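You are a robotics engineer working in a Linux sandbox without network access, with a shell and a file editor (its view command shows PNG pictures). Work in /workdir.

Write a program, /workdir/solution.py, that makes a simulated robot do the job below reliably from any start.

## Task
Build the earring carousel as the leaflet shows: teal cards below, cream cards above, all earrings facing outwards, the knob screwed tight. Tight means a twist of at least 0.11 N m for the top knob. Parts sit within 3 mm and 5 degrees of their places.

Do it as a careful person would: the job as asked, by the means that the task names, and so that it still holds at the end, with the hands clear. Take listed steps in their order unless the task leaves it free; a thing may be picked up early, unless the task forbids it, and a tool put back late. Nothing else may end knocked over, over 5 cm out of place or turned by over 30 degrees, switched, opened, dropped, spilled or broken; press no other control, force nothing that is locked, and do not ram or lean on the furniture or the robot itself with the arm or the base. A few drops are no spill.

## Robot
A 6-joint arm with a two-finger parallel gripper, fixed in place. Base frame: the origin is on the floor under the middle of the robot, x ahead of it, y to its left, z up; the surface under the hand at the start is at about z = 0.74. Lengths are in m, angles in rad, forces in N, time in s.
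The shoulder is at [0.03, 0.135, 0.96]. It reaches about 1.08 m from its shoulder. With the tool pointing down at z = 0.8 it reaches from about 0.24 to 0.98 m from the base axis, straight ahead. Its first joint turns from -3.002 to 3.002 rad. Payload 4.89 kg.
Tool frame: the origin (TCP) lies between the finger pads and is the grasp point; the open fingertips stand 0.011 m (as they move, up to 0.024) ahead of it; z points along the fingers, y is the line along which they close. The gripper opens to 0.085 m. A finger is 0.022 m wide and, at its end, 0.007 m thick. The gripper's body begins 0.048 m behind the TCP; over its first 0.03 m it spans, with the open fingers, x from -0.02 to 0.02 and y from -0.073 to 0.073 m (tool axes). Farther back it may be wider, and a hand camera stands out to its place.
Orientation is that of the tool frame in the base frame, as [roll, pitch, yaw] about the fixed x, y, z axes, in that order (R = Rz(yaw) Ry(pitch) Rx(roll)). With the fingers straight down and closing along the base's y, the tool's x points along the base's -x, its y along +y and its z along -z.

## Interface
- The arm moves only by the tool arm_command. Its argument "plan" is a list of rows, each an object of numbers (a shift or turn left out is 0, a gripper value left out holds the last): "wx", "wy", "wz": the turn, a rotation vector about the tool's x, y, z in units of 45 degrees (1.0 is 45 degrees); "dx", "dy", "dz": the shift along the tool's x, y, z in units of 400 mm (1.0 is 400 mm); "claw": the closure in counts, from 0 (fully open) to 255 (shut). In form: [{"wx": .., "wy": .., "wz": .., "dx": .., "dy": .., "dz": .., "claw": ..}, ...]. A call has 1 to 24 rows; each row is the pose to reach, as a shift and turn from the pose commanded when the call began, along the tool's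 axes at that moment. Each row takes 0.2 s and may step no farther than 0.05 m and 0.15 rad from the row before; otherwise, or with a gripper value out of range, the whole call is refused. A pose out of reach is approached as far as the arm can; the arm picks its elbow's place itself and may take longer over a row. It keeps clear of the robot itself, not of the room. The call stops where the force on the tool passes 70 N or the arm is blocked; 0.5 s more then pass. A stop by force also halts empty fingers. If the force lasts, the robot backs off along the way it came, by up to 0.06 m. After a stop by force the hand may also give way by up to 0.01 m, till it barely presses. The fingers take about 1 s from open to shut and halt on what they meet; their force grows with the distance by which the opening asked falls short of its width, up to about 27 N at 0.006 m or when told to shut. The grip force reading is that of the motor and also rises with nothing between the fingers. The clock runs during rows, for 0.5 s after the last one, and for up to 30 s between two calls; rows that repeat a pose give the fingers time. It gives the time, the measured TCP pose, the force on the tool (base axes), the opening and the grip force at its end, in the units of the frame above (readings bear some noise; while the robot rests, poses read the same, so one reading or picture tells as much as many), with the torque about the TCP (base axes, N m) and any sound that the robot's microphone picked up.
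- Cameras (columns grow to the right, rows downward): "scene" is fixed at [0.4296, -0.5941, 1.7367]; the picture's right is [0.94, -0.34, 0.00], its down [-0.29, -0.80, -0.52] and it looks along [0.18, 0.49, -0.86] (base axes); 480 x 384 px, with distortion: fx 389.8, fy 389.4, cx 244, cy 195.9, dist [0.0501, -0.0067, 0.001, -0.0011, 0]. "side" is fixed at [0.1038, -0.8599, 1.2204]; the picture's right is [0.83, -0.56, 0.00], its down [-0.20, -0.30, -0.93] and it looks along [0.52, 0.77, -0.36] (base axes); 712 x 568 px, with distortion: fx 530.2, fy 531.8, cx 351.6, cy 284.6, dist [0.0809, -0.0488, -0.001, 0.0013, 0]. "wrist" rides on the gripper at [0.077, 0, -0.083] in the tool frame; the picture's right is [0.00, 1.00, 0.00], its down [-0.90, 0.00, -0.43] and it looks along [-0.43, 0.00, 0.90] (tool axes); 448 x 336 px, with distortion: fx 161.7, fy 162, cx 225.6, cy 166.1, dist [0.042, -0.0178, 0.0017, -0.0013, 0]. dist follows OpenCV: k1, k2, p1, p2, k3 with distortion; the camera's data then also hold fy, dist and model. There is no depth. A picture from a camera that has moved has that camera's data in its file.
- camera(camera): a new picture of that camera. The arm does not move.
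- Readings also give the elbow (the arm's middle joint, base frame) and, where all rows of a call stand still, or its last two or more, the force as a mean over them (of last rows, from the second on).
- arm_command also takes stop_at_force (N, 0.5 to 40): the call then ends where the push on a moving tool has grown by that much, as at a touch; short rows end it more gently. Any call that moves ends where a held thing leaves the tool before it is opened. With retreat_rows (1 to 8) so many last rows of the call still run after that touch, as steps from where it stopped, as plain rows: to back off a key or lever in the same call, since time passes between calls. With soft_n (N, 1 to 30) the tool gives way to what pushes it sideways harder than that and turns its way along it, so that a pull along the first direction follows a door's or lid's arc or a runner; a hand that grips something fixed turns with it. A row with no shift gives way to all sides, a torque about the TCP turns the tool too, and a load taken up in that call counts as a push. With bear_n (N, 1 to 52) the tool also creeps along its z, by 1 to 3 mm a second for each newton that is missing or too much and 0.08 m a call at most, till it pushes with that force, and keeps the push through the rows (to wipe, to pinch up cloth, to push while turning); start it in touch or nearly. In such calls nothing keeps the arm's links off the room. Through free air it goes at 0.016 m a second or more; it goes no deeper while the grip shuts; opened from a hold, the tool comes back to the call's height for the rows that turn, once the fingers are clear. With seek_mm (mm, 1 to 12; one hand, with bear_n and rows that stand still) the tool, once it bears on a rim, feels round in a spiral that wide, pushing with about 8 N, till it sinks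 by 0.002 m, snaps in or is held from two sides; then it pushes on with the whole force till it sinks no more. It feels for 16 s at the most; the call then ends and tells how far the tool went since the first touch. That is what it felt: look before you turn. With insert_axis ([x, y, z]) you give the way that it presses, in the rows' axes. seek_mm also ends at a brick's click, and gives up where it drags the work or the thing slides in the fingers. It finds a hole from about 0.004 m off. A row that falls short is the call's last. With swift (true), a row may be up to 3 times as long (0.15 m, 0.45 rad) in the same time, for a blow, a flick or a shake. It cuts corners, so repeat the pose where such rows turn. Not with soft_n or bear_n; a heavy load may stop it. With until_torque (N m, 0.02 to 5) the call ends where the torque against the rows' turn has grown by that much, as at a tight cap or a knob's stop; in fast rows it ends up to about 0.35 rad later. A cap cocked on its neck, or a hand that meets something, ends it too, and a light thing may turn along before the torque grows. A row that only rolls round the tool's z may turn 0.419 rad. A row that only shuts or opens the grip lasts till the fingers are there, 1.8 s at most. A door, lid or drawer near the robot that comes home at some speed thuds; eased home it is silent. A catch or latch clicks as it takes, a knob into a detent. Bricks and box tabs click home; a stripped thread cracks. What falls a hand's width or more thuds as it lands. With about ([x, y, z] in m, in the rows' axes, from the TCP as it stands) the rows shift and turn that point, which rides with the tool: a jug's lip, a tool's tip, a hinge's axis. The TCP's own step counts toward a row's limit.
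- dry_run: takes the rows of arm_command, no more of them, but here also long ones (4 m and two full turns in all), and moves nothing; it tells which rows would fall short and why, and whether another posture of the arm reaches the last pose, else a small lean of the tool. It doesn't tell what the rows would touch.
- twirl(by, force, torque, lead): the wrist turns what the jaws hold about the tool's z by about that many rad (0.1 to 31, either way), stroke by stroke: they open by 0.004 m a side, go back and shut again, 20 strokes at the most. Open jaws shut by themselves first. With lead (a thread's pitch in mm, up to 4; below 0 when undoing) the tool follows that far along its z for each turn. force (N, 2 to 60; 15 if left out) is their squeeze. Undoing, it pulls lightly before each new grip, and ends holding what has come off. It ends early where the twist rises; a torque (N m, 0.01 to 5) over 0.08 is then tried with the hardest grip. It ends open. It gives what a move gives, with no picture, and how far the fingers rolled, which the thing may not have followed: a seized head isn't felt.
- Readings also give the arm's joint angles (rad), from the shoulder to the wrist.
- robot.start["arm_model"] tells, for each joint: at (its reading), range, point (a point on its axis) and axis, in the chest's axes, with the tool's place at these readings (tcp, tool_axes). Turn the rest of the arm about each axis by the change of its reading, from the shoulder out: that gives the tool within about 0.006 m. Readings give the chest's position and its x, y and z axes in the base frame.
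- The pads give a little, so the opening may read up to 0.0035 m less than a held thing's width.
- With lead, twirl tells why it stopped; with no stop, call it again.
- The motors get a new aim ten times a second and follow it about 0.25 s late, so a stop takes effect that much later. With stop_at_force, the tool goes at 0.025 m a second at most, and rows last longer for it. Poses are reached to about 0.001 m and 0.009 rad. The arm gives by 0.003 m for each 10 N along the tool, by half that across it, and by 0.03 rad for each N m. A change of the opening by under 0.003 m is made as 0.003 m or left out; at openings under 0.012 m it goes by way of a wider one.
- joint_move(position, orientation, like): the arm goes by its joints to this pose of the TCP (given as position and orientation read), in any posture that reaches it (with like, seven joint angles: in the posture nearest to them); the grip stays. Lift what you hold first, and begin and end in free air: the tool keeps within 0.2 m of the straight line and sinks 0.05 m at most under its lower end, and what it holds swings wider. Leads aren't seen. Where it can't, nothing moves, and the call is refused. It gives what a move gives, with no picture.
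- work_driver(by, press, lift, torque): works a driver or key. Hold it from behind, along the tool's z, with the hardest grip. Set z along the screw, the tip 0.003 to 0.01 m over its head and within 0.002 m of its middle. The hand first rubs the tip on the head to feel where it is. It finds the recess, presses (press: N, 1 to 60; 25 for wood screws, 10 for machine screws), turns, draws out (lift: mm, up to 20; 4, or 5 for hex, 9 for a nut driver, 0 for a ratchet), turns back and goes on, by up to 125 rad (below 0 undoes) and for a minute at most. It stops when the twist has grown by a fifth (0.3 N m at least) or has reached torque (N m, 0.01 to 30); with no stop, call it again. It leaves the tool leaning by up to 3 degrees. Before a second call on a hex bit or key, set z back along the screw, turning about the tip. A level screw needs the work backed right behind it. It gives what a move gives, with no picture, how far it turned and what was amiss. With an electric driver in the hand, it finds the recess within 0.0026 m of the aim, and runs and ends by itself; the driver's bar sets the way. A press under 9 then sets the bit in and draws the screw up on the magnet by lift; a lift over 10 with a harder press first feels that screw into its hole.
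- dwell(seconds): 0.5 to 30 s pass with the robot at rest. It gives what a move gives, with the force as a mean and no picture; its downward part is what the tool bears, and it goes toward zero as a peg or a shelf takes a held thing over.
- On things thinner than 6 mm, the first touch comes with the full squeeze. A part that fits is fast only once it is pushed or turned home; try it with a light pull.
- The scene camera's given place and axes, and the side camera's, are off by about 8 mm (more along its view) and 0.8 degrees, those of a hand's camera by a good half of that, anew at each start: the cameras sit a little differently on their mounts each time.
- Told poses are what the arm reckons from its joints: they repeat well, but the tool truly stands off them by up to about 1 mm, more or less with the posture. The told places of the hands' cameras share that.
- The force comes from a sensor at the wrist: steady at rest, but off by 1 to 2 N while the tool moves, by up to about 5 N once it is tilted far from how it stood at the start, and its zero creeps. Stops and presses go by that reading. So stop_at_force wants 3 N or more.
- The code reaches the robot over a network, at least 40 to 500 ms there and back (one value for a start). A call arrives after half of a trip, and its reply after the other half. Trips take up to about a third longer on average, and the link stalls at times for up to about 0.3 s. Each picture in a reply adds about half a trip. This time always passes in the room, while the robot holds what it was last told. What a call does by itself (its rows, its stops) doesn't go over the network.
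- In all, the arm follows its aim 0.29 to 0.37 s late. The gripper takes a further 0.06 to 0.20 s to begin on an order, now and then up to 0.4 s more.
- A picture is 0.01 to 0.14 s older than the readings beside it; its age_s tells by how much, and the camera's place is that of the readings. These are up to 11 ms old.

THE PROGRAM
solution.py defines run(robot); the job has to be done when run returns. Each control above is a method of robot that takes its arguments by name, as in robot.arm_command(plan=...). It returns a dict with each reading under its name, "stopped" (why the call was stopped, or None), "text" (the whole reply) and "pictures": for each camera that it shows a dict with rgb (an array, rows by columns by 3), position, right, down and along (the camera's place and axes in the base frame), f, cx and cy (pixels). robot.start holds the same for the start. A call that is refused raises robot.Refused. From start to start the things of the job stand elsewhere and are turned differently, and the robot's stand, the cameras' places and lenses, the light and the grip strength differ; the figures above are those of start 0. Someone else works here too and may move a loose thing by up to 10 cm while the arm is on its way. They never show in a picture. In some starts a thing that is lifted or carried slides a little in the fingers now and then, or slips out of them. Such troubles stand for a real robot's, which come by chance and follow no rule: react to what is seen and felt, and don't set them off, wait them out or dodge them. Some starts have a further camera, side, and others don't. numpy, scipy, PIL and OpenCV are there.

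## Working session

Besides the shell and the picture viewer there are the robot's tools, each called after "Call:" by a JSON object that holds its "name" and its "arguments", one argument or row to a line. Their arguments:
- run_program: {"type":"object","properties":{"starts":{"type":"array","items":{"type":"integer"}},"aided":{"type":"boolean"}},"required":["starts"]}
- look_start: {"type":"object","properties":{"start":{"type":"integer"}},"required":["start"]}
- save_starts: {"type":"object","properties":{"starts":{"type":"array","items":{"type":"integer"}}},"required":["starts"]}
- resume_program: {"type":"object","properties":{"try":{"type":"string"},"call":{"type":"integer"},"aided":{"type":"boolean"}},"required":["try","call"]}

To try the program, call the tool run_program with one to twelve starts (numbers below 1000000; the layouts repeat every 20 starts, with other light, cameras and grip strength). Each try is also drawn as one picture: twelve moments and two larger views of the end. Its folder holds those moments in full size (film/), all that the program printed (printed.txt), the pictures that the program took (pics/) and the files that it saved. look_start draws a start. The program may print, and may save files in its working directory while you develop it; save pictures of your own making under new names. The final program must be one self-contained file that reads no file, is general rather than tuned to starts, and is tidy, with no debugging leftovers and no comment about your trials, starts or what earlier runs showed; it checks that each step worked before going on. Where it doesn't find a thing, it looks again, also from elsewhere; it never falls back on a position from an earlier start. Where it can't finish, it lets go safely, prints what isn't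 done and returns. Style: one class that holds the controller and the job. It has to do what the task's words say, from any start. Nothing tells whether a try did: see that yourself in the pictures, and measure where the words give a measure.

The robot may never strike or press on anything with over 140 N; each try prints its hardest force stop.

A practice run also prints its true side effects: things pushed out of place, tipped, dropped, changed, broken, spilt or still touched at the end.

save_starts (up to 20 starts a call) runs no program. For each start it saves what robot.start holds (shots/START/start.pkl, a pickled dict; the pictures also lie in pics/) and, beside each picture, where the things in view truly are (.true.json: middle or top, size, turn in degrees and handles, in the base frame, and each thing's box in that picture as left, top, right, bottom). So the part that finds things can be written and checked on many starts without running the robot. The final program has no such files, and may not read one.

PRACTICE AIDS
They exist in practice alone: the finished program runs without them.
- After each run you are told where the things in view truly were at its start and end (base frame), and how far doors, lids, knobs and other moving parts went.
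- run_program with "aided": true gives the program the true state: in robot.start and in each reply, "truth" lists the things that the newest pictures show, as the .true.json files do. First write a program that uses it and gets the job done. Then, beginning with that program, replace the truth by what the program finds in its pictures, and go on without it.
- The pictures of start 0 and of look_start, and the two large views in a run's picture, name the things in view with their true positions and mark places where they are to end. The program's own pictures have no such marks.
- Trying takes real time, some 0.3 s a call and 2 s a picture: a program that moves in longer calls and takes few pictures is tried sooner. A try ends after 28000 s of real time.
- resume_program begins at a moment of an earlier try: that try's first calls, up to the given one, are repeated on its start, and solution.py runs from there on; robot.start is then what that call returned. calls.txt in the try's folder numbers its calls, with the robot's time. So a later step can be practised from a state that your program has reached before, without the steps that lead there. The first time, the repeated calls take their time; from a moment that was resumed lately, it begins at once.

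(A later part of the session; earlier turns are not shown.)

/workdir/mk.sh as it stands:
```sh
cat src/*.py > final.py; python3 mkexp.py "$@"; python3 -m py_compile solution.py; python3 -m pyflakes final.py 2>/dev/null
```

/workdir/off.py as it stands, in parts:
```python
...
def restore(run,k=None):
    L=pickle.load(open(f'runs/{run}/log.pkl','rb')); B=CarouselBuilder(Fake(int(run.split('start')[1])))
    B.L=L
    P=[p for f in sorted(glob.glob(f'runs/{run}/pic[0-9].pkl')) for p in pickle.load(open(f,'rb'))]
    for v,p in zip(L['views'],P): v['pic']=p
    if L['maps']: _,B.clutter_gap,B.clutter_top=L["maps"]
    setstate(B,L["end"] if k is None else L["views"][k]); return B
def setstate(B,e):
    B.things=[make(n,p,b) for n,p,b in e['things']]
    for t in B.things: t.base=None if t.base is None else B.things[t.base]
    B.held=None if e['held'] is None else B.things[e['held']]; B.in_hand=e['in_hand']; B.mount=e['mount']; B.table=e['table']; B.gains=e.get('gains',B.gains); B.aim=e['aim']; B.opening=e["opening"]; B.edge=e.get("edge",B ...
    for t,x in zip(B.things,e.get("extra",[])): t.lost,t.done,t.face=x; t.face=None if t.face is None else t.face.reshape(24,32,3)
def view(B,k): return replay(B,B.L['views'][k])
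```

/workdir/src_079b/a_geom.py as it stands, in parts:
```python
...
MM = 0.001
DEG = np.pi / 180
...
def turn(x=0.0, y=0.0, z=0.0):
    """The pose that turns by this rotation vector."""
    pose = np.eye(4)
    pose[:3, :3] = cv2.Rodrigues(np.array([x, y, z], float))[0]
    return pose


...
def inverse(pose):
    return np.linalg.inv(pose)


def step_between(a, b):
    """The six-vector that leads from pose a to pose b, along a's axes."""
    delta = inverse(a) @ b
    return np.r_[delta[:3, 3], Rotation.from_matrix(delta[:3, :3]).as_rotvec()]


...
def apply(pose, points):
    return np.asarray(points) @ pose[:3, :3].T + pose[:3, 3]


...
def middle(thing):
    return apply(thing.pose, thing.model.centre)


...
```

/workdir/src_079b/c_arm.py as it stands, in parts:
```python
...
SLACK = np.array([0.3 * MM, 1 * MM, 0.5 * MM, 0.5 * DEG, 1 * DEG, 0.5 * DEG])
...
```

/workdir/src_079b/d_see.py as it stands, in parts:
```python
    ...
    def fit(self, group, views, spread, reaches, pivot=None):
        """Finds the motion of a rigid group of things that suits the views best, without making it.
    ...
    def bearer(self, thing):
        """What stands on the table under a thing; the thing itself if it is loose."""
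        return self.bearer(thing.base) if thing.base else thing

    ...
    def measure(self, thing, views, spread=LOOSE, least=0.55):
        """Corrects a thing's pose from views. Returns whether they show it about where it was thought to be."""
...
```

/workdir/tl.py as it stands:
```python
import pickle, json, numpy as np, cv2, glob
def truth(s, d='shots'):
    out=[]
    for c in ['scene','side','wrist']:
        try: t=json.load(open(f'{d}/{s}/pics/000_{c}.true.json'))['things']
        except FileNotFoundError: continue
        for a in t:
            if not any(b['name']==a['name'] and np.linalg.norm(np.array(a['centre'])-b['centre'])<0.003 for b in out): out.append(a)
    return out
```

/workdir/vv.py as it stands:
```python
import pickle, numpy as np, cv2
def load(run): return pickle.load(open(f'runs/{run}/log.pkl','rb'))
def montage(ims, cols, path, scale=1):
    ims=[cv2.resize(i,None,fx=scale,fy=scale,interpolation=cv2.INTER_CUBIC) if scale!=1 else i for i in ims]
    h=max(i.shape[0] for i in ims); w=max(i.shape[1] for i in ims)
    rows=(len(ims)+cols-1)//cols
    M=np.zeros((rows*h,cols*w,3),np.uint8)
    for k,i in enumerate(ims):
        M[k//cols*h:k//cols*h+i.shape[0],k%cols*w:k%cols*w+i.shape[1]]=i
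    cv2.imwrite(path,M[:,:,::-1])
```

View /workdir/v/a.png

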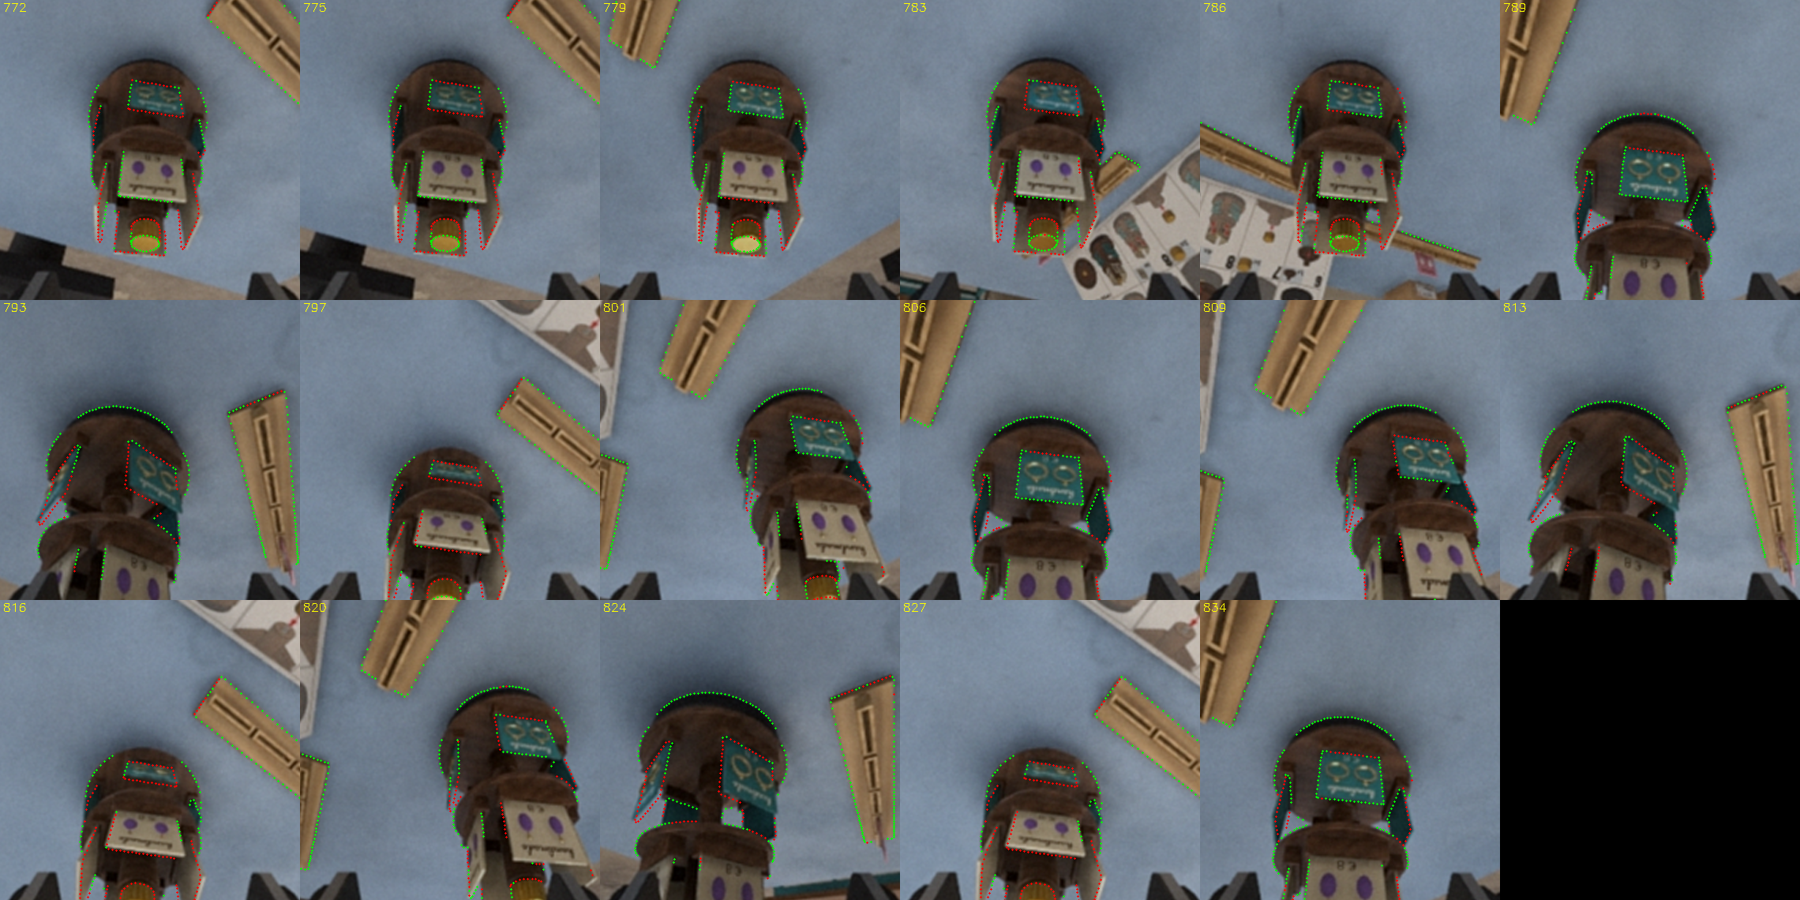

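```bash
cd /workdir && ls -d runs/07[0-8]_* | wc -l && ls runs/07[0-8]_*/log.pkl | cut -d/ -f2 | tr '\n' ' ' && cat > bench_c.py <<'E'
exec(open('off.py').read())
from multiprocessing import Pool
NEW=dict(BLENDS)
def verdict(B,t,v,leans):
    seat=t.pose; best=None
    for lean in leans:
        t.pose=seat@turn(y=lean*DEG)
        m,c,x=B.fit([t],[v],SLACK,(6,3,2,2)); off=step_between(seat,m@t.pose)
        ok=np.linalg.norm(off[:3])<3*MM and np.linalg.norm(off[3:])<5*DEG and c>0.4*x+4
        if best is None or c>best[1]: best=(ok,c,x,np.linalg.norm(off[:3])*1e3,np.linalg.norm(off[3:])/DEG)
    t.pose=seat; return best
def one(run):
    global BLENDS
    B=restore(run); out=[]
    for k,e in enumerate(B.L['views']):
        if e['tag']!='look_at' or e['step']<3: continue
        setstate(B,e); C=e['tool']@B.mount@turn(x=10*DEG)
        m=[i for i,t in enumerate(B.things) if 'card' in t.name and t.base and 'tier' in t.base.name and not t.lost and np.linalg.norm(apply(inverse(C),middle(t))[:2])<2.5*MM]
        if not m: continue
        t=B.things[m[0]]; T=[a for a in e['truth'] if a['name']=='earring card']
        if not T: continue
        a=min(T,key=lambda a:np.linalg.norm(a['centre']-middle(t))); d=np.linalg.norm(a['centre']-middle(t))
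        good=d<0.007 and min(abs(a['centre'][2]-.806),abs(a['centre'][2]-.901))<0.0012 and a.get('tilt',0)<=4
        v=view(B,k); r={}
        for name,BLENDS,leans in ('old',{},[0]),('new',NEW,[0]),('lean',NEW,[0,-2.5,2.5]):
            setstate(B,e); t=B.things[m[0]]; B.measure(B.bearer(t),[v]); r[name]=verdict(B,t,v,leans)
        out.append((run,k,t.name,good,round(d*1e3,1),a['centre'][2],a.get('tilt'),r))
    return out
if __name__=='__main__':
    R=sum(Pool(2).map(one,[r.split('/')[1] for r in glob.glob('runs/080_*/log.pkl')+glob.glob('runs/07[4-8]_*/log.pkl')],1),[]); pickle.dump(R,open('bench_c.pkl','wb'))
    for good in True,False:
        for name in 'old','new','lean':
            print('seated' if good else 'not seated',name,sum(r[3]==good for r in R),'accepted',sum(r[7][name][0] for r in R if r[3]==good))
E
time OMP_NUM_THREADS=1 timeout 575 python3 bench_c.py
```

```text
52
072_start50426 072_start7313 073_start7313 074_start7313 075_start50426 076_start203 076_start204 076_start205 076_start206 076_start207 076_start208 076_start209 076_start210 076_start211 076_start212 076_start213 076_start214 077_start209 077_start211 077_start215 077_start216 077_start217 077_start218 077_start219 077_start220 077_start221 077_start222 078_start221 seated old 715 accepted 712
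seated new 715 accepted 711
seated lean 715 accepted 711
not seated old 0 accepted 0
not seated new 0 accepted 0
not seated lean 0 accepted 0
real	2m42.105s
user	5m18.073s
sys	0m1.700s
```

```bash
cd /workdir && awk '/STEP 11 /,/STEP 12 /' runs/080_start1016/log.txt | sed 's/  */ /g' | cut -c1-190; echo; awk '/STEP 14 /,/STEP 15 /' runs/080_start1020/log.txt | sed 's/  */ /g' | grep -E "PRINT|LOCATED|PICK|STOP|DRAG|POKE|MOVED|let go|entered" | cut -c1-190
```

```text
[324 890s] STEP 11 cream card 1
[327 896s] measure rack v [73] True 33/33 move [-0.1 -1.6 0. 0. 0. 0.4] err [-0.5 1.3 1.1] yaw 0.0 tilt 0
[330 901s] measure rack v [74] True 58/58 move [-0.1 0.7 0. 0. 0. -0.2] err [-0.4 0.6 1.1] yaw 0.0 tilt 0
[330 901s] PRINT Setback at cream card 1: the cream card is not seen in its place.
[335 909s] LOST ['cream card'] v 75
[335 909s] search cream card [75] 0.52 at [ 920.7 -419.8 1. ] lean 90 x_up 1.00 top -91 base None err [ 62.7 1.2 -40.4] yaw 3.9 tilt 1 cpu 0.7
[339 920s] search cream card [75, 76] 0.44 at [ 886.2 -425.9 35.3] lean 36 x_up 0.03 top -85 base None err [28.2 -4.9 -6.2] yaw 0.3 tilt 1 cpu 1.0
[343 931s] search cream card [75, 76, 77] 0.56 at [ 859.6 -420. 42. ] lean 0 x_up 0.00 top 0 base rack err [1.6 1. 0.6] yaw 0.0 tilt 1 cpu 1.3
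[346 937s] search cream card [75, 76, 77, 78] 0.56 at [ 859.8 -419.8 42. ] lean 0 x_up 0.00 top 0 base rack err [1.8 1.2 0.6] yaw -0.1 tilt 1 cpu 1.7
[349 944s] search cream card [75, 76, 77, 78, 79] 0.55 at [ 859.8 -419.8 42. ] lean 0 x_up 0.00 top 0 base rack err [1.8 1.2 0.6] yaw 0.1 tilt 1 cpu 1.8
[349 944s] LOCATED cream card at [ 859.8 -419.8 42. ] lean 0 x_up 0.00 top 0 base rack err [1.8 1.2 0.6] yaw 0.1 tilt 1
[352 949s] measure rack v [80] True 58/58 move [0.2 0.3 0. 0. 0. 0. ] err [-0.5 0.3 1.1] yaw 0.0 tilt 0
[352 949s] seated cream card 22/41 move [-0. -0.1 0.2 0.1 -0.2 0. ] err [1.7 0.9 0.6] yaw 0.1 tilt 1
[352 949s] read True pattern 0.3 lettering 0.36
[352 949s] PICK cream card tilt 40 gyaw 90.0 roll 0.9 span 0.73 gaps [20. 20. 18.4 20. 20. 20. 12. ]
[356 959s] measure rack v [81] True 52/52 move [-1.1 -1. 0. 0. 0. 0.1] err [0.5 1.3 1.1] yaw 0.0 tilt 0
[360 968s] picked w 0.0019 err [1.6 1.1 0.3] yaw 0.3 tilt 0
[360 968s] ENTER roll 2.1 gaps [20. 5.1 13.5 20. 20. 20. 20. ] held err [1.6 1.1 0.3] yaw 0.3 tilt 0
[363 974s] measure small tier v [82] True 203/227 move [ 0. 0.6 0. 0. 0. -0.1] err [1. 0.3 0.6] yaw 0.4 tilt 0
[365 981s] entered [-0. -0.6] h 5.9 F [-0.5, 0.3, -1.2]
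[366 983s] let go at 0.8 F [0.1, 0.0, -0.4]
[371 992s] measure foot v [83] True 148/244 move [-1.1 1.2 0. 0. 0. -0.8] err [-0.3 1.9 0.1] yaw 0.0 tilt 0
[371 992s] seated cream card 41/41 move [ 0.1 0.8 -0.1 -0.3 1.1 -0.1] err [2.6 1.1 0.6] yaw -0.4 tilt 3
[371 992s] read True pattern 0.3 lettering 0.36
[371 992s] STEP 12 cream card 2

[534 1310s] PICK cream card tilt 15 gyaw 90.0 roll 1.4 span 0.54 gaps [20. 20. 20. 20. 20. 20. 20.]
[540 1321s] STOP [] row 4: the held thing left the tool; the [0.7022, -0.0599, 0.8578] [1.2, -0.4, -0.8] 0.0 
[541 1322s] PRINT Setback at cream card 4: the arm stopped in row 4: the held thing left the tool; the commanded pose is now the measured one.
[549 1335s] LOCATED cream card at [700.7 -61.1 55.2] lean 19 x_up -0.01 top -96 base None err [ 0.7 1.9 13.4] yaw 0.5 tilt 2
[549 1335s] PICK cream card tilt -4 gyaw 90.0 roll 1.3 span 0.54 gaps [20. 20. 20. 20. 20. 20. 20.]
[556 1348s] PRINT Setback at cream card 4: the fingers did not close on the cream card.
[564 1360s] LOCATED cream card at [700.4 -69.1 57.8] lean 5 x_up -0.03 top 104 base None err [ 0.4 -6.1 16. ] yaw -0.2 tilt 2
[564 1360s] PICK cream card tilt 35 gyaw 90.0 roll 1.6 span 0.54 gaps [20. 20. 20. 20. 20. 20. 20.]
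[571 1373s] PRINT Setback at cream card 4: the fingers did not close on the cream card.
[620 1462s] LOCATED cream card at [701.4 -62.7 42. ] lean 0 x_up 0.00 top 0 base rack err [1.4 0.3 0.3] yaw 0.2 tilt 2
[623 1471s] PICK cream card tilt 30 gyaw -90.0 roll -2.0 span 0.56 gaps [20. 20. 20. 20. 20. 20. 20.]
[635 1494s] STOP [3] row 12: the force on the tool changed by [0.5146, -0.0934, 0.9624] [-0.9, 0.1, -1.2] 0.002 
[641 1502s] STOP [3] row 12: the force on the tool changed by [0.5136, -0.0917, 0.9626] [-1.6, -0.3, -1.2] 0.002 
[643 1505s] MOVED earring card [0.51, -0.03, 0.901] -138.0 0 -> [0.508, -0.028, 0.901] -137.0 3 tool [0.5133, -0.0929, 0.9761]
[647 1510s] STOP [3] row 11: the force on the tool changed by [0.5151, -0.0938, 0.9623] [-1.4, -0.2, -1.2] 0.002 
[654 1521s] entered [ 2.5 -0. ] h 5.6 F [-1.3, -0.5, -1.6]
[655 1523s] let go at 0.2 F [-1.9, -0.9, -1.1]
```

```bash
cd /workdir && sh mk.sh && cp final.py solution.py && diff final_079.py solution.py; awk 'length>120' solution.py | wc -l; grep -nE "open\(|pickle|truth|EXP|TODO|debug" solution.py; sed -n 1,26p solution.py
```

```text
36
2106:import pickle,zlib,base64
2107:EXP=pickle.loads(zlib.decompress(base64.b64decode(b'eJxrYJnKzwABtVN62IpLEktSi6fETinWAwBQvQeG')))
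2111:import pickle, time, traceback, builtins
2116:        s.st=None; s.skip=0; s.rng=np.random.default_rng(int(abs(robot.start['position'][0])*1e4)+EXP.get('seed',0)); s.cut=None; s.dropped={}
2117:        if EXP.get('states'):
2118:            s.st=st=min(EXP['states'],key=lambda e:np.linalg.norm(np.subtract(e['at'],robot.start['position'])))
2130:        s.views=[]; s.f=open('log.txt','w'); s.truth=robot.start.get('truth',[]); s.calls=[]; s.states=[]
2135:                    if s.n>EXP.get('limit',700): raise SystemExit('call limit')
2142:                    s.truth=r.get('truth',s.truth)
2148:                        if n not in('arm_command','twirl','dry_run'): s.log('  ',n,{a:b for a,b in k.items() if a!='plan'},{a:(b[:60] if a=='stopped' and b and n=='arm_command' else b) for a,b in r.items() if a not in('text','pictures','arm_model','truth','chest axes','chest position','elbow','joint angles','clock','orientation',"joints allow a turn about the tool's z of")})
2150:                    if n=='twirl': s.log('   TEXT',r['stopped'],r['fingers rolled'],r.get('sound',''),[(a['name'][:5],a['centre'],a['yaw'],a.get('tilt')) for a in s.truth if a['name'] in('top knob','small tier','large tier','carousel foot')])
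2151:                    if n not in('camera','dry_run') and 'truth' in r: s.watch(r)
2158:        c=apply(pose,[0,0,t.model.height/2]); m=[a for a in s.truth if a['name']==TN.get(t.name,t.name)]
2165:        for a in s.truth:
2174:            t=s.held; m=[a for a in s.truth if a['name']==TN.get(t.name,t.name)]
2184:        v=super().snap(); v.k=len(s.views); L=[t.name for t in s.things if t.lost]; L and L!=getattr(s,'L0',0) and s.log('  LOST',L,'v',v.k); s.L0=L; s.views.append(dict(pic=s.pic,tool=v.tool,width=s.reading['width'],truth=s.truth,tag=traceback.extract_stack()[-2].name,**s.state())); return v
2211:        z=s.tool()[2,3]; r=super().feel_for_hole(); s.log('  FEEL',r,round((s.tool()[2,3]-z)*1e3,1),s.reading['stopped'],s.reading['ft_force'],[a['centre'] for a in s.truth if a['name'] in('top knob','carousel foot')]); return r
2214:        if s.step<s.skip or s.step>=s.skip+EXP.get('steps',99) or s.step not in EXP.get('only',range(99)): return True
2221:        if not r and EXP.get('go on') and s.step:
2227:        p=EXP.get('drops',{}).get('card' if 'card' in s.held.name else s.held.name,0)
2228:        if not s.dropped.get(s.step) and s.rng.random()<p: s.cut=s.rng.uniform(*EXP.get('when',(0,1)))
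2246:        except RuntimeError: s.log('  REHEARSE',path[-1][:3,3]*1e3,path[-1][:3,2],s.calls[-1][2].get('would fall short')); pickle.dump(path,open('path%d.pkl'%s.n,'wb')); raise
2252:    try: exec(EXP.get('code','B.build()'),{**globals(),'B':B})
2256:    for k in range(0,len(P),60): pickle.dump(P[k:k+60],open('pic%d.pkl'%(k//60),'wb'))
2257:    pickle.dump(dict(views=B.views,calls=B.calls,maps=getattr(B,'maps',None),end=B.state()),open('log.pkl','wb'))
"""Builds the earring carousel: ring, large tier, teal cards, spacer, small tier, knob, cream cards.

Every part is a set of convex prisms. The same models serve to measure the parts in the hand camera's
pictures, to plan grips and paths that touch nothing, and to check each step. Poses are 4 x 4 matrices.
A part's origin is the middle of its underside, and a card's earrings face along its x axis.
"""
import re
from functools import lru_cache, partial
from itertools import product, takewhile
from types import SimpleNamespace

import cv2
import numpy as np
from scipy import ndimage, sparse
from scipy.spatial import ConvexHull, cKDTree
from scipy.spatial.distance import cdist
from scipy.spatial.transform import Rotation

MM = 0.001
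DEG = np.pi / 180
QUARTER = np.pi / 2
DOWN = np.diag([-1.0, 1.0, -1.0, 1.0])


# ------------------------------------------------------------------------------------------------ poses
```

Call:
{"name": "run_program", "arguments": {
  "starts": [2012,2013,2014,2015,2016,2017,2018,2019,2020,2021,2022,2023]
}}

```text
start 2012: the program ran to its end; ended at 1076 s after 412 calls; force stops 0; side effects: none; picture: runs/081_start2012/film.png
truly, at the start (base frame, m): carousel foot middle [0.655, -0.044, 0.842], turned -105.0 degrees; bearing ring middle [0.573, 0.361, 0.745], turned -157.0 degrees; spacer tube middle [0.648, 0.474, 0.767], turned 87.0 degrees; large tier middle [0.596, 0.183, 0.76], turned -155.0 degrees; earring card middle [0.846, 0.406, 0.782], turned -88.0 degrees; earring card middle [0.854, 0.202, 0.782], turned -88.0 degrees; earring card middle [0.798, -0.146, 0.782], turned -94.0 degrees; earring card middle [0.793, -0.214, 0.782], turned -94.0 degrees; small tier middle [0.424, -0.232, 0.775], turned 86.0 degrees; earring card middle [0.849, 0.338, 0.782], turned -88.0 degrees; earring card middle [0.857, 0.134, 0.782], turned -88.0 degrees; earring card middle [0.802, -0.078, 0.782], turned -94.0 degrees; earring card middle [0.784, -0.349, 0.782], turned -94.0 degrees; top knob middle [0.648, -0.363, 0.749], turned -147.0 degrees
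truly, at the end (base frame, m): carousel foot middle [0.655, -0.044, 0.842], turned -105.0 degrees; bearing ring middle [0.656, -0.044, 0.761], turned -154.0 degrees; spacer tube middle [0.655, -0.044, 0.834], turned 40.0 degrees; large tier middle [0.655, -0.044, 0.786], turned -159.0 degrees; earring card middle [0.712, -0.023, 0.806], turned 111.0 degrees; earring card middle [0.599, -0.065, 0.806], turned -69.0 degrees; earring card middle [0.677, -0.099, 0.806], turned 21.0 degrees; earring card middle [0.633, 0.012, 0.806], turned -159.0 degrees; small tier middle [0.655, -0.044, 0.896], turned 111.0 degrees; earring card middle [0.641, -0.004, 0.901], turned -159.0 degrees; earring card middle [0.615, -0.059, 0.901], turned -69.0 degrees; earring card middle [0.694, -0.029, 0.901], turned 111.0 degrees; earring card middle [0.67, -0.084, 0.901], turned 21.0 degrees; top knob middle [0.655, -0.044, 0.941], turned -143.0 degrees; card rack middle [0.795, -0.214, 0.751], turned -94.0 degrees; earring card middle [0.789, -0.281, 0.782], turned -94.0 degrees
The carousel is built.

start 2013: the program ran to its end; ended at 951 s after 415 calls; force stops 0; side effects: none; picture: runs/081_start2013/film.png
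truly, at the start (base frame, m): carousel foot middle [0.636, -0.115, 0.842], turned 17.0 degrees; bearing ring middle [0.883, 0.186, 0.745], turned -119.0 degrees; spacer tube middle [0.907, -0.067, 0.767], turned -18.0 degrees; large tier middle [0.611, 0.109, 0.76], turned -112.0 degrees; earring card middle [0.78, 0.196, 0.782], turned -83.0 degrees; earring card middle [0.805, -0.007, 0.782], turned -83.0 degrees; earring card middle [0.839, -0.29, 0.782], turned -92.0 degrees; earring card middle [0.836, -0.358, 0.782], turned -92.0 degrees; small tier middle [0.669, -0.335, 0.775], turned 168.0 degrees; earring card middle [0.788, 0.128, 0.782], turned -83.0 degrees; earring card middle [0.814, -0.074, 0.782], turned -83.0 degrees; earring card middle [0.842, -0.222, 0.782], turned -92.0 degrees; earring card middle [0.83, -0.494, 0.782], turned -92.0 degrees; top knob middle [0.629, -0.454, 0.749], turned 80.0 degrees; earring card middle [0.797, 0.061, 0.782], turned -83.0 degrees
truly, at the end (base frame, m): carousel foot middle [0.636, -0.115, 0.842], turned 17.0 degrees; bearing ring middle [0.636, -0.115, 0.761], turned -136.0 degrees; spacer tube middle [0.636, -0.115, 0.834], turned -22.0 degrees; large tier middle [0.636, -0.115, 0.786], turned -112.0 degrees; earring card middle [0.659, -0.059, 0.806], turned 158.0 degrees; earring card middle [0.613, -0.172, 0.806], turned -22.0 degrees; earring card middle [0.693, -0.138, 0.806], turned 68.0 degrees; earring card middle [0.58, -0.094, 0.806], turned -112.0 degrees; small tier middle [0.636, -0.115, 0.896], turned 159.0 degrees; earring card middle [0.652, -0.075, 0.901], turned 159.0 degrees; earring card middle [0.676, -0.13, 0.901], turned 69.0 degrees; earring card middle [0.621, -0.153, 0.901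], turned -21.0 degrees; earring card middle [0.596, -0.1, 0.901], turned -111.0 degrees; top knob middle [0.636, -0.115, 0.941], turned 82.0 degrees; earring card middle [0.797, 0.061, 0.782], turned -83.0 degrees; card rack middle [0.799, 0.061, 0.751], turned -83.0 degrees
The carousel is built.

start 2014: the program ran to its end; ended at 995 s after 443 calls; force stops 0; side effects: none; picture: runs/081_start2014/film.png
truly, at the start (base frame, m): carousel foot middle [0.649, -0.252, 0.842], turned 170.0 degrees; bearing ring middle [0.57, 0.277, 0.745], turned 94.0 degrees; spacer tube middle [0.759, 0.252, 0.767], turned 179.0 degrees; large tier middle [0.556, -0.02, 0.76], turned 169.0 degrees; earring card middle [0.856, 0.142, 0.782], turned -99.0 degrees; earring card middle [0.826, -0.06, 0.782], turned -99.0 degrees; earring card middle [0.801, -0.364, 0.782], turned -90.0 degrees; earring card middle [0.801, -0.432, 0.782], turned -90.0 degrees; small tier middle [0.577, -0.514, 0.775], turned 179.0 degrees; earring card middle [0.846, 0.075, 0.782], turned -99.0 degrees; earring card middle [0.816, -0.127, 0.782], turned -99.0 degrees; earring card middle [0.802, -0.296, 0.782], turned -90.0 degrees; earring card middle [0.801, -0.568, 0.782], turned -90.0 degrees; top knob middle [0.79, -0.644, 0.749], turned -22.0 degrees; card rack middle [0.803, -0.432, 0.751], turned -90.0 degrees
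truly, at the end (base frame, m): carousel foot middle [0.649, -0.252, 0.842], turned 170.0 degrees; bearing ring middle [0.65, -0.252, 0.761], turned 88.0 degrees; spacer tube middle [0.649, -0.252, 0.834], turned -180.0 degrees; large tier middle [0.649, -0.251, 0.786], turned 159.0 degrees; earring card middle [0.628, -0.308, 0.806], turned -21.0 degrees; earring card middle [0.706, -0.274, 0.806], turned 69.0 degrees; earring card middle [0.672, -0.195, 0.806], turned 159.0 degrees; earring card middle [0.593, -0.23, 0.806], turned -111.0 degrees; small tier middle [0.649, -0.251, 0.896], turned 159.0 degrees; earring card middle [0.665, -0.212, 0.901], turned 159.0 degrees; earring card middle [0.688, -0.266, 0.901], turned 69.0 degrees; earring card middle [0.633, -0.291, 0.901], turned -21.0 degrees; earring card middle [0.609, -0.236, 0.901], turned -111.0 degrees; top knob middle [0.649, -0.252, 0.941], turned -10.0 degrees; earring card middle [0.837, 0.008, 0.782], turned -99.0 degrees; card rack middle [0.803, -0.432, 0.751], turned -90.0 degrees
Setback at the small tier: the arm stopped in row 6: the held thing left the tool; the commanded pose is now the measured one.
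The carousel is built.

start 2015: the program ran to its end; ended at 943 s after 395 calls; force stops 0; side effects: none; picture: runs/081_start2015/film.png
truly, at the start (base frame, m): carousel foot middle [0.614, -0.073, 0.842], turned 66.0 degrees; bearing ring middle [0.696, 0.054, 0.745], turned 95.0 degrees; spacer tube middle [0.715, 0.199, 0.767], turned -159.0 degrees; large tier middle [0.582, 0.206, 0.76], turned 164.0 degrees; earring card middle [0.793, 0.336, 0.782], turned -90.0 degrees; earring card middle [0.793, 0.132, 0.782], turned -90.0 degrees; earring card middle [0.775, -0.263, 0.782], turned -91.0 degrees; earring card middle [0.774, -0.331, 0.782], turned -91.0 degrees; small tier middle [0.612, -0.286, 0.775], turned 39.0 degrees; earring card middle [0.793, 0.268, 0.782], turned -90.0 degrees; earring card middle [0.793, 0.064, 0.782], turned -90.0 degrees; earring card middle [0.777, -0.195, 0.782], turned -91.0 degrees; earring card middle [0.771, -0.467, 0.782], turned -91.0 degrees; top knob middle [0.621, -0.403, 0.749], turned 36.0 degrees; earring card middle [0.793, 0.2, 0.782], turned -90.0 degrees; card rack middle [0.795, 0.2, 0.751], turned -90.0 degrees
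truly, at the end (base frame, m): carousel foot middle [0.614, -0.073, 0.842], turned 66.0 degrees; bearing ring middle [0.614, -0.073, 0.761], turned 58.0 degrees; spacer tube middle [0.613, -0.072, 0.834], turned -157.0 degrees; large tier middle [0.614, -0.073, 0.786], turned 136.0 degrees; earring card middle [0.655, -0.03, 0.806], turned 136.0 degrees; earring card middle [0.571, -0.116, 0.806], turned -44.0 degrees; earring card middle [0.657, -0.115, 0.806], turned 46.0 degrees; earring card middle [0.57, -0.031, 0.806], turned -134.0 degrees; small tier middle [0.614, -0.073, 0.896], turned 46.0 degrees; earring card middle [0.584, -0.043, 0.901], turned -134.0 degrees; earring card middle [0.645, -0.102, 0.901], turned 46.0 degrees; earring card middle [0.643, -0.043, 0.901], turned 136.0 degrees; earring card middle [0.585, -0.104, 0.901], turned -44.0 degrees; top knob middle [0.614, -0.073, 0.941], turned 42.0 degrees; card rack middle [0.776, -0.331, 0.751], turned -91.0 degrees; earring card middle [0.773, -0.399, 0.782], turned -91.0 degrees
The carousel is built.

start 2016: the program ran to its end; ended at 896 s after 404 calls; force stops 0; side effects: none; picture: runs/081_start2016/film.png
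truly, at the start (base frame, m): carousel foot middle [0.697, -0.054, 0.842], turned 61.0 degrees; bearing ring middle [0.724, 0.434, 0.745], turned 31.0 degrees; spacer tube middle [0.808, 0.45, 0.767], turned 115.0 degrees; large tier middle [0.637, 0.192, 0.76], turned -122.0 degrees; earring card middle [0.874, 0.348, 0.782], turned -81.0 degrees; earring card middle [0.906, 0.147, 0.782], turned -81.0 degrees; earring card middle [0.847, -0.217, 0.782], turned -87.0 degrees; earring card middle [0.851, -0.285, 0.782], turned -87.0 degrees; small tier middle [0.726, -0.252, 0.775], turned 166.0 degrees; earring card middle [0.885, 0.281, 0.782], turned -81.0 degrees; earring card middle [0.917, 0.079, 0.782], turned -81.0 degrees; earring card middle [0.844, -0.149, 0.782], turned -87.0 degrees; earring card middle [0.858, -0.421, 0.782], turned -87.0 degrees; top knob middle [0.66, -0.383, 0.749], turned -50.0 degrees
truly, at the end (base frame, m): carousel foot middle [0.697, -0.054, 0.842], turned 61.0 degrees; bearing ring middle [0.697, -0.054, 0.761], turned 26.0 degrees; spacer tube middle [0.697, -0.054, 0.834], turned 109.0 degrees; large tier middle [0.696, -0.053, 0.786], turned -132.0 degrees; earring card middle [0.652, -0.012, 0.806], turned -132.0 degrees; earring card middle [0.656, -0.096, 0.806], turned -42.0 degrees; earring card middle [0.736, -0.008, 0.806], turned 138.0 degrees; earring card middle [0.742, -0.093, 0.806], turned 48.0 degrees; small tier middle [0.697, -0.054, 0.896], turned 137.0 degrees; earring card middle [0.665, -0.025, 0.901], turned -133.0 degrees; earring card middle [0.728, -0.083, 0.901], turned 47.0 degrees; earring card middle [0.725, -0.023, 0.901], turned 137.0 degrees; earring card middle [0.668, -0.086, 0.901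], turned -43.0 degrees; top knob middle [0.697, -0.054, 0.941], turned -38.0 degrees; card rack middle [0.853, -0.285, 0.751], turned -87.0 degrees; earring card middle [0.855, -0.353, 0.782], turned -87.0 degrees
The carousel is built.

start 2017: the program ran to its end; ended at 962 s after 445 calls; force stops 0; side effects: none; picture: runs/081_start2017/film.png
truly, at the start (base frame, m): carousel foot middle [0.602, -0.095, 0.842], turned 67.0 degrees; bearing ring middle [0.879, 0.427, 0.745], turned -133.0 degrees; spacer tube middle [0.902, 0.354, 0.767], turned -171.0 degrees; large tier middle [0.563, 0.134, 0.76], turned -81.0 degrees; earring card middle [0.934, 0.237, 0.782], turned -106.0 degrees; earring card middle [0.877, 0.041, 0.782], turned -106.0 degrees; earring card middle [0.778, -0.226, 0.782], turned -91.0 degrees; earring card middle [0.777, -0.294, 0.782], turned -91.0 degrees; small tier middle [0.636, -0.288, 0.775], turned -68.0 degrees; earring card middle [0.915, 0.172, 0.782], turned -106.0 degrees; earring card middle [0.858, -0.024, 0.782], turned -106.0 degrees; earring card middle [0.78, -0.158, 0.782], turned -91.0 degrees; earring card middle [0.774, -0.43, 0.782], turned -91.0 degrees; top knob middle [0.432, -0.352, 0.749], turned 66.0 degrees
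truly, at the end (base frame, m): carousel foot middle [0.602, -0.095, 0.842], turned 67.0 degrees; bearing ring middle [0.603, -0.095, 0.761], turned -180.0 degrees; spacer tube middle [0.602, -0.095, 0.834], turned 179.0 degrees; large tier middle [0.602, -0.095, 0.786], turned -112.0 degrees; earring card middle [0.547, -0.072, 0.806], turned -112.0 degrees; earring card middle [0.657, -0.117, 0.806], turned 68.0 degrees; earring card middle [0.58, -0.15, 0.806], turned -22.0 degrees; earring card middle [0.625, -0.039, 0.806], turned 158.0 degrees; small tier middle [0.602, -0.095, 0.896], turned -22.0 degrees; earring card middle [0.562, -0.079, 0.901], turned -112.0 degrees; earring card middle [0.617, -0.056, 0.901], turned 158.0 degrees; earring card middle [0.641, -0.111, 0.901], turned 68.0 degrees; earring card middle [0.586, -0.135, 0.901], turned -22.0 degrees; top knob middle [0.602, -0.095, 0.941], turned 88.0 degrees; card rack middle [0.779, -0.294, 0.751], turned -91.0 degrees; earring card middle [0.775, -0.362, 0.782], turned -91.0 degrees
Setback at teal card 1: the arm stopped in row 4: the held thing left the tool; the commanded pose is now the measured one.
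The carousel is built.

start 2018: the program ran to its end; ended at 1036 s after 420 calls; force stops 0; side effects: none; picture: runs/081_start2018/film.png
truly, at the start (base frame, m): carousel foot middle [0.608, -0.186, 0.842], turned -78.0 degrees; bearing ring middle [0.64, 0.306, 0.745], turned -124.0 degrees; spacer tube middle [0.591, -0.072, 0.767], turned -1.0 degrees; large tier middle [0.543, 0.064, 0.76], turned 109.0 degrees; earring card middle [0.773, 0.221, 0.782], turned -76.0 degrees; earring card middle [0.823, 0.023, 0.782], turned -76.0 degrees; earring card middle [0.753, -0.336, 0.782], turned -89.0 degrees; earring card middle [0.754, -0.404, 0.782], turned -89.0 degrees; small tier middle [0.573, -0.485, 0.775], turned -114.0 degrees; earring card middle [0.79, 0.155, 0.782], turned -76.0 degrees; earring card middle [0.84, -0.043, 0.782], turned -76.0 degrees; earring card middle [0.751, -0.268, 0.782], turned -89.0 degrees; earring card middle [0.758, -0.54, 0.782], turned -89.0 degrees; top knob middle [0.686, -0.365, 0.749], turned -106.0 degrees; earring card middle [0.756, -0.472, 0.782], turned -89.0 degrees; card rack middle [0.756, -0.404, 0.751], turned -89.0 degrees
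truly, at the end (base frame, m): carousel foot middle [0.608, -0.186, 0.842], turned -78.0 degrees; bearing ring middle [0.608, -0.187, 0.761], turned -136.0 degrees; spacer tube middle [0.608, -0.187, 0.834], turned -2.0 degrees; large tier middle [0.608, -0.187, 0.786], turned 68.0 degrees; earring card middle [0.585, -0.243, 0.806], turned -22.0 degrees; earring card middle [0.663, -0.211, 0.806], turned 68.0 degrees; earring card middle [0.631, -0.131, 0.806], turned 158.0 degrees; earring card middle [0.552, -0.164, 0.806], turned -112.0 degrees; small tier middle [0.608, -0.186, 0.896], turned -112.0 degrees; earring card middle [0.625, -0.148, 0.901], turned 158.0 degrees; earring card middle [0.592, -0.226, 0.901], turned -22.0 degrees; earring card middle [0.647, -0.203, 0.901], turned 68.0 degrees; earring card middle [0.569, -0.17, 0.901], turned -112.0 degrees; top knob middle [0.608, -0.186, 0.941], turned -92.0 degrees; card rack middle [0.756, -0.404, 0.751], turned -89.0 degrees; earring card middle [0.756, -0.472, 0.782], turned -89.0 degrees
The carousel is built.

start 2019: the program ran to its end; ended at 1070 s after 429 calls; force stops 0; side effects: none; picture: runs/081_start2019/film.png
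truly, at the start (base frame, m): carousel foot middle [0.567, -0.231, 0.842], turned -90.0 degrees; bearing ring middle [0.813, -0.145, 0.745], turned -112.0 degrees; spacer tube middle [0.631, 0.183, 0.767], turned -129.0 degrees; large tier middle [0.498, 0.018, 0.76], turned -176.0 degrees; earring card middle [0.742, 0.18, 0.782], turned -91.0 degrees; earring card middle [0.739, -0.024, 0.782], turned -91.0 degrees; earring card middle [0.746, -0.342, 0.782], turned -77.0 degrees; earring card middle [0.761, -0.408, 0.782], turned -77.0 degrees; small tier middle [0.568, -0.459, 0.775], turned -176.0 degrees; earring card middle [0.741, 0.112, 0.782], turned -91.0 degrees; earring card middle [0.739, -0.092, 0.782], turned -91.0 degrees; earring card middle [0.73, -0.276, 0.782], turned -77.0 degrees; earring card middle [0.793, -0.54, 0.782], turned -77.0 degrees; top knob middle [0.605, -0.357, 0.749], turned 72.0 degrees; earring card middle [0.74, 0.044, 0.782], turned -91.0 degrees; card rack middle [0.742, 0.044, 0.751], turned -91.0 degrees
truly, at the end (base frame, m): carousel foot middle [0.567, -0.231, 0.842], turned -90.0 degrees; bearing ring middle [0.567, -0.23, 0.761], turned -110.0 degrees; spacer tube middle [0.566, -0.231, 0.834], turned -123.0 degrees; large tier middle [0.566, -0.231, 0.786], turned -179.0 degrees; earring card middle [0.568, -0.291, 0.806], turned 1.0 degrees; earring card middle [0.565, -0.17, 0.806], turned -179.0 degrees; earring card middle [0.627, -0.229, 0.806], turned 91.0 degrees; earring card middle [0.506, -0.232, 0.806], turned -89.0 degrees; small tier middle [0.566, -0.231, 0.896], turned -179.0 degrees; earring card middle [0.565, -0.188, 0.901], turned -179.0 degrees; earring card middle [0.606, -0.23, 0.901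], turned 91.0 degrees; earring card middle [0.568, -0.274, 0.901], turned 1.0 degrees; earring card middle [0.524, -0.233, 0.901], turned -89.0 degrees; top knob middle [0.567, -0.231, 0.941], turned 83.0 degrees; card rack middle [0.763, -0.408, 0.751], turned -77.0 degrees; earring card middle [0.74, 0.044, 0.782], turned -91.0 degrees
The carousel is built.

start 2020: the program ran to its end; ended at 928 s after 423 calls; force stops 0; side effects: none; picture: runs/081_start2020/film.png
truly, at the start (base frame, m): carousel foot middle [0.538, -0.06, 0.842], turned 79.0 degrees; bearing ring middle [0.797, 0.428, 0.745], turned 68.0 degrees; spacer tube middle [0.786, 0.105, 0.767], turned -164.0 degrees; large tier middle [0.469, 0.152, 0.76], turned -132.0 degrees; earring card middle [0.718, 0.208, 0.782], turned -94.0 degrees; earring card middle [0.705, 0.005, 0.782], turned -94.0 degrees; earring card middle [0.807, -0.246, 0.782], turned -87.0 degrees; earring card middle [0.81, -0.314, 0.782], turned -87.0 degrees; small tier middle [0.49, -0.281, 0.775], turned -128.0 degrees; earring card middle [0.714, 0.141, 0.782], turned -94.0 degrees; earring card middle [0.7, -0.063, 0.782], turned -94.0 degrees; earring card middle [0.803, -0.178, 0.782], turned -87.0 degrees; earring card middle [0.816, -0.45, 0.782], turned -87.0 degrees; top knob middle [0.694, -0.359, 0.749], turned 153.0 degrees; earring card middle [0.709, 0.073, 0.782], turned -94.0 degrees; card rack middle [0.711, 0.073, 0.751], turned -94.0 degrees
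truly, at the end (base frame, m): carousel foot middle [0.538, -0.06, 0.842], turned 79.0 degrees; bearing ring middle [0.538, -0.06, 0.761], turned 77.0 degrees; spacer tube middle [0.538, -0.06, 0.834], turned -179.0 degrees; large tier middle [0.539, -0.06, 0.786], turned -157.0 degrees; earring card middle [0.483, -0.083, 0.806], turned -67.0 degrees; earring card middle [0.562, -0.115, 0.806], turned 23.0 degrees; earring card middle [0.595, -0.036, 0.806], turned 113.0 degrees; earring card middle [0.515, -0.004, 0.806], turned -157.0 degrees; small tier middle [0.538, -0.06, 0.896], turned -157.0 degrees; earring card middle [0.578, -0.043, 0.901], turned 113.0 degrees; earring card middle [0.522, -0.02, 0.901], turned -157.0 degrees; earring card middle [0.554, -0.099, 0.901], turned 23.0 degrees; earring card middle [0.499, -0.076, 0.901], turned -67.0 degrees; top knob middle [0.538, -0.06, 0.941], turned 155.0 degrees; earring card middle [0.709, 0.073, 0.782], turned -94.0 degrees; card rack middle [0.711, 0.073, 0.751], turned -94.0 degrees
Setback at the ring: the ring is not where it was.
The carousel is built.

start 2021: the program ran to its end; ended at 997 s after 423 calls; force stops 0; side effects: none; picture: runs/081_start2021/film.png
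truly, at the start (base frame, m): carousel foot middle [0.522, -0.202, 0.842], turned 178.0 degrees; bearing ring middle [0.617, 0.223, 0.745], turned 160.0 degrees; spacer tube middle [0.598, 0.156, 0.767], turned -3.0 degrees; large tier middle [0.545, 0.011, 0.76], turned 19.0 degrees; earring card middle [0.684, 0.153, 0.782], turned -89.0 degrees; earring card middle [0.688, -0.051, 0.782], turned -89.0 degrees; earring card middle [0.743, -0.382, 0.782], turned -90.0 degrees; earring card middle [0.743, -0.45, 0.782], turned -90.0 degrees; small tier middle [0.613, -0.374, 0.775], turned -78.0 degrees; earring card middle [0.685, 0.085, 0.782], turned -89.0 degrees; earring card middle [0.69, -0.119, 0.782], turned -89.0 degrees; earring card middle [0.743, -0.314, 0.782], turned -90.0 degrees; earring card middle [0.743, -0.586, 0.782], turned -90.0 degrees; top knob middle [0.594, -0.634, 0.749], turned 8.0 degrees; earring card middle [0.743, -0.518, 0.782], turned -90.0 degrees; card rack middle [0.745, -0.45, 0.751], turned -90.0 degrees
truly, at the end (base frame, m): carousel foot middle [0.522, -0.201, 0.842], turned 178.0 degrees; bearing ring middle [0.522, -0.201, 0.761], turned 138.0 degrees; spacer tube middle [0.522, -0.201, 0.834], turned -24.0 degrees; large tier middle [0.522, -0.201, 0.786], turned 21.0 degrees; earring card middle [0.578, -0.18, 0.806], turned 111.0 degrees; earring card middle [0.465, -0.223, 0.806], turned -69.0 degrees; earring card middle [0.501, -0.144, 0.806], turned -159.0 degrees; earring card middle [0.544, -0.257, 0.806], turned 21.0 degrees; small tier middle [0.522, -0.201, 0.896], turned -69.0 degrees; earring card middle [0.561, -0.187, 0.901], turned 111.0 degrees; earring card middle [0.507, -0.163, 0.901],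 turned -159.0 degrees; earring card middle [0.537, -0.241, 0.901], turned 21.0 degrees; earring card middle [0.482, -0.217, 0.901], turned -69.0 degrees; top knob middle [0.522, -0.201, 0.941], turned 14.0 degrees; card rack middle [0.746, -0.45, 0.751], turned -90.0 degrees; earring card middle [0.744, -0.518, 0.782], turned -90.0 degrees
Setback at the small tier: the small tier is not where it was.
The carousel is built.

start 2022: the program ran to its end; ended at 904 s after 403 calls; force stops 0; side effects: none; picture: runs/081_start2022/film.png
truly, at the start (base frame, m): carousel foot middle [0.647, -0.149, 0.842], turned 2.0 degrees; bearing ring middle [0.723, 0.202, 0.745], turned 168.0 degrees; spacer tube middle [0.861, 0.309, 0.767], turned -126.0 degrees; large tier middle [0.653, 0.041, 0.76], turned -77.0 degrees; earring card middle [0.846, 0.191, 0.782], turned -90.0 degrees; earring card middle [0.847, -0.013, 0.782], turned -90.0 degrees; earring card middle [0.863, -0.262, 0.782], turned -89.0 degrees; earring card middle [0.864, -0.33, 0.782], turned -89.0 degrees; small tier middle [0.7, -0.381, 0.775], turned -73.0 degrees; earring card middle [0.846, 0.123, 0.782], turned -90.0 degrees; earring card middle [0.848, -0.081, 0.782], turned -90.0 degrees; earring card middle [0.861, -0.194, 0.782], turned -89.0 degrees; earring card middle [0.867, -0.466, 0.782], turned -89.0 degrees; top knob middle [0.682, -0.49, 0.749], turned 146.0 degrees
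truly, at the end (base frame, m): carousel foot middle [0.647, -0.149, 0.842], turned 2.0 degrees; bearing ring middle [0.647, -0.149, 0.761], turned 170.0 degrees; spacer tube middle [0.647, -0.149, 0.834], turned -124.0 degrees; large tier middle [0.647, -0.148, 0.786], turned -68.0 degrees; earring card middle [0.625, -0.092, 0.806], turned -158.0 degrees; earring card middle [0.703, -0.127, 0.806], turned 112.0 degrees; earring card middle [0.669, -0.205, 0.806], turned 22.0 degrees; earring card middle [0.591, -0.171, 0.806], turned -68.0 degrees; small tier middle [0.647, -0.149, 0.896], turned -68.0 degrees; earring card middle [0.662, -0.189, 0.901], turned 22.0 degrees; earring card middle [0.685, -0.133, 0.901], turned 112.0 degrees; earring card middle [0.631, -0.109, 0.901], turned -158.0 degrees; earring card middle [0.607, -0.165, 0.901], turned -68.0 degrees; top knob middle [0.647, -0.149, 0.941], turned 152.0 degrees; card rack middle [0.866, -0.33, 0.751], turned -89.0 degrees; earring card middle [0.865, -0.398, 0.782], turned -89.0 degrees
The carousel is built.

start 2023: the program ran to its end; ended at 906 s after 415 calls; force stops 0; side effects: none; picture: runs/081_start2023/film.png
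truly, at the start (base frame, m): carousel foot middle [0.628, -0.001, 0.842], turned -95.0 degrees; bearing ring middle [0.637, 0.35, 0.745], turned 12.0 degrees; spacer tube middle [0.492, 0.218, 0.767], turned 173.0 degrees; large tier middle [0.62, 0.18, 0.76], turned -84.0 degrees; earring card middle [0.758, 0.251, 0.782], turned -85.0 degrees; earring card middle [0.777, 0.048, 0.782], turned -85.0 degrees; earring card middle [0.693, -0.202, 0.782], turned -80.0 degrees; earring card middle [0.704, -0.269, 0.782], turned -80.0 degrees; small tier middle [0.485, -0.2, 0.775], turned 87.0 degrees; earring card middle [0.765, 0.184, 0.782], turned -85.0 degrees; earring card middle [0.783, -0.019, 0.782], turned -85.0 degrees; earring card middle [0.681, -0.135, 0.782], turned -80.0 degrees; earring card middle [0.727, -0.403, 0.782], turned -80.0 degrees; top knob middle [0.539, -0.379, 0.749], turned -95.0 degrees; earring card middle [0.771, 0.116, 0.782], turned -85.0 degrees; card rack middle [0.773, 0.116, 0.751], turned -85.0 degrees
truly, at the end (base frame, m): carousel foot middle [0.628, -0.001, 0.842], turned -95.0 degrees; bearing ring middle [0.628, -0.001, 0.761], turned 35.0 degrees; spacer tube middle [0.628, -0.001, 0.834], turned -178.0 degrees; large tier middle [0.628, -0.001, 0.786], turned -88.0 degrees; earring card middle [0.568, -0.004, 0.806], turned -88.0 degrees; earring card middle [0.689, 0.002, 0.806], turned 92.0 degrees; earring card middle [0.626, 0.06, 0.806], turned -178.0 degrees; earring card middle [0.631, -0.062, 0.806], turned 2.0 degrees; small tier middle [0.628, -0.001, 0.896], turned 93.0 degrees; earring card middle [0.63, -0.044, 0.901], turned 3.0 degrees; earring card middle [0.625, 0.041, 0.901], turned -177.0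 degrees; earring card middle [0.67, 0.001, 0.901], turned 93.0 degrees; earring card middle [0.585, -0.003, 0.901], turned -87.0 degrees; top knob middle [0.628, -0.001, 0.941], turned -84.0 degrees; card rack middle [0.706, -0.269, 0.751], turned -80.0 degrees; earring card middle [0.716, -0.336, 0.782], turned -80.0 degrees
The carousel is built.
```

```bash
cd /workdir; python3 -m pyflakes final.py; echo "pyflakes rc $?"; cat src/*.py | cmp - final.py && echo "final is current"; cp final.py solution.py; cmp final.py solution.py && echo "solution is plain"; diff final_079.py solution.py; echo "long lines: $(awk 'length>120' solution.py | wc -l)"; echo "leftovers: $(grep -cE 'open\(|pickle|truth|EXP|TODO|debug' solution.py)"; grep -nE 'open\(|pickle|truth|EXP|TODO|debug' solution.py; python3 -m py_compile solution.py && wc -l solution.py; grep -n "^class \|^def run\|print(" solution.py; grep -l BUG runs/081_*/log.txt
```

```text
pyflakes rc 1
final is current
solution is plain
294a295,296
> # Besides itself, the materials before which the edge of a material does not show.
> BLENDS = {"walnut": ("black", "oak", "cream"), "hollow": ("cream",)}
459,460c461,462
<     """Which points of a model no other model hides, nor backs with the same material. Points and eye in its frame."""
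<     keep = np.ones(len(points), bool)
---
>     """Which points of a model no other model hides, nor backs with a like material. Points and eye in its frame."""
>     keep, alike = np.ones(len(points), bool), (material, *BLENDS.get(material, ())) if material else ()
466c468
<             keep &= ~hidden(part, seen_from, lifted, margin, behind=material is not None and part.material == material)
---
>             keep &= ~hidden(part, seen_from, lifted, margin, behind=part.material in alike)
long lines: 0
leftovers: 0
2104 solution.py
718:class CarouselBuilder:
2088:        print("Not done: " + ", ".join(name for name, _ in steps) if steps else "The carousel is built.")
2099:                print(f"Setback at {name}: {trouble}.")
2103:def run(robot):
python3.13: No module named pyflakes
```

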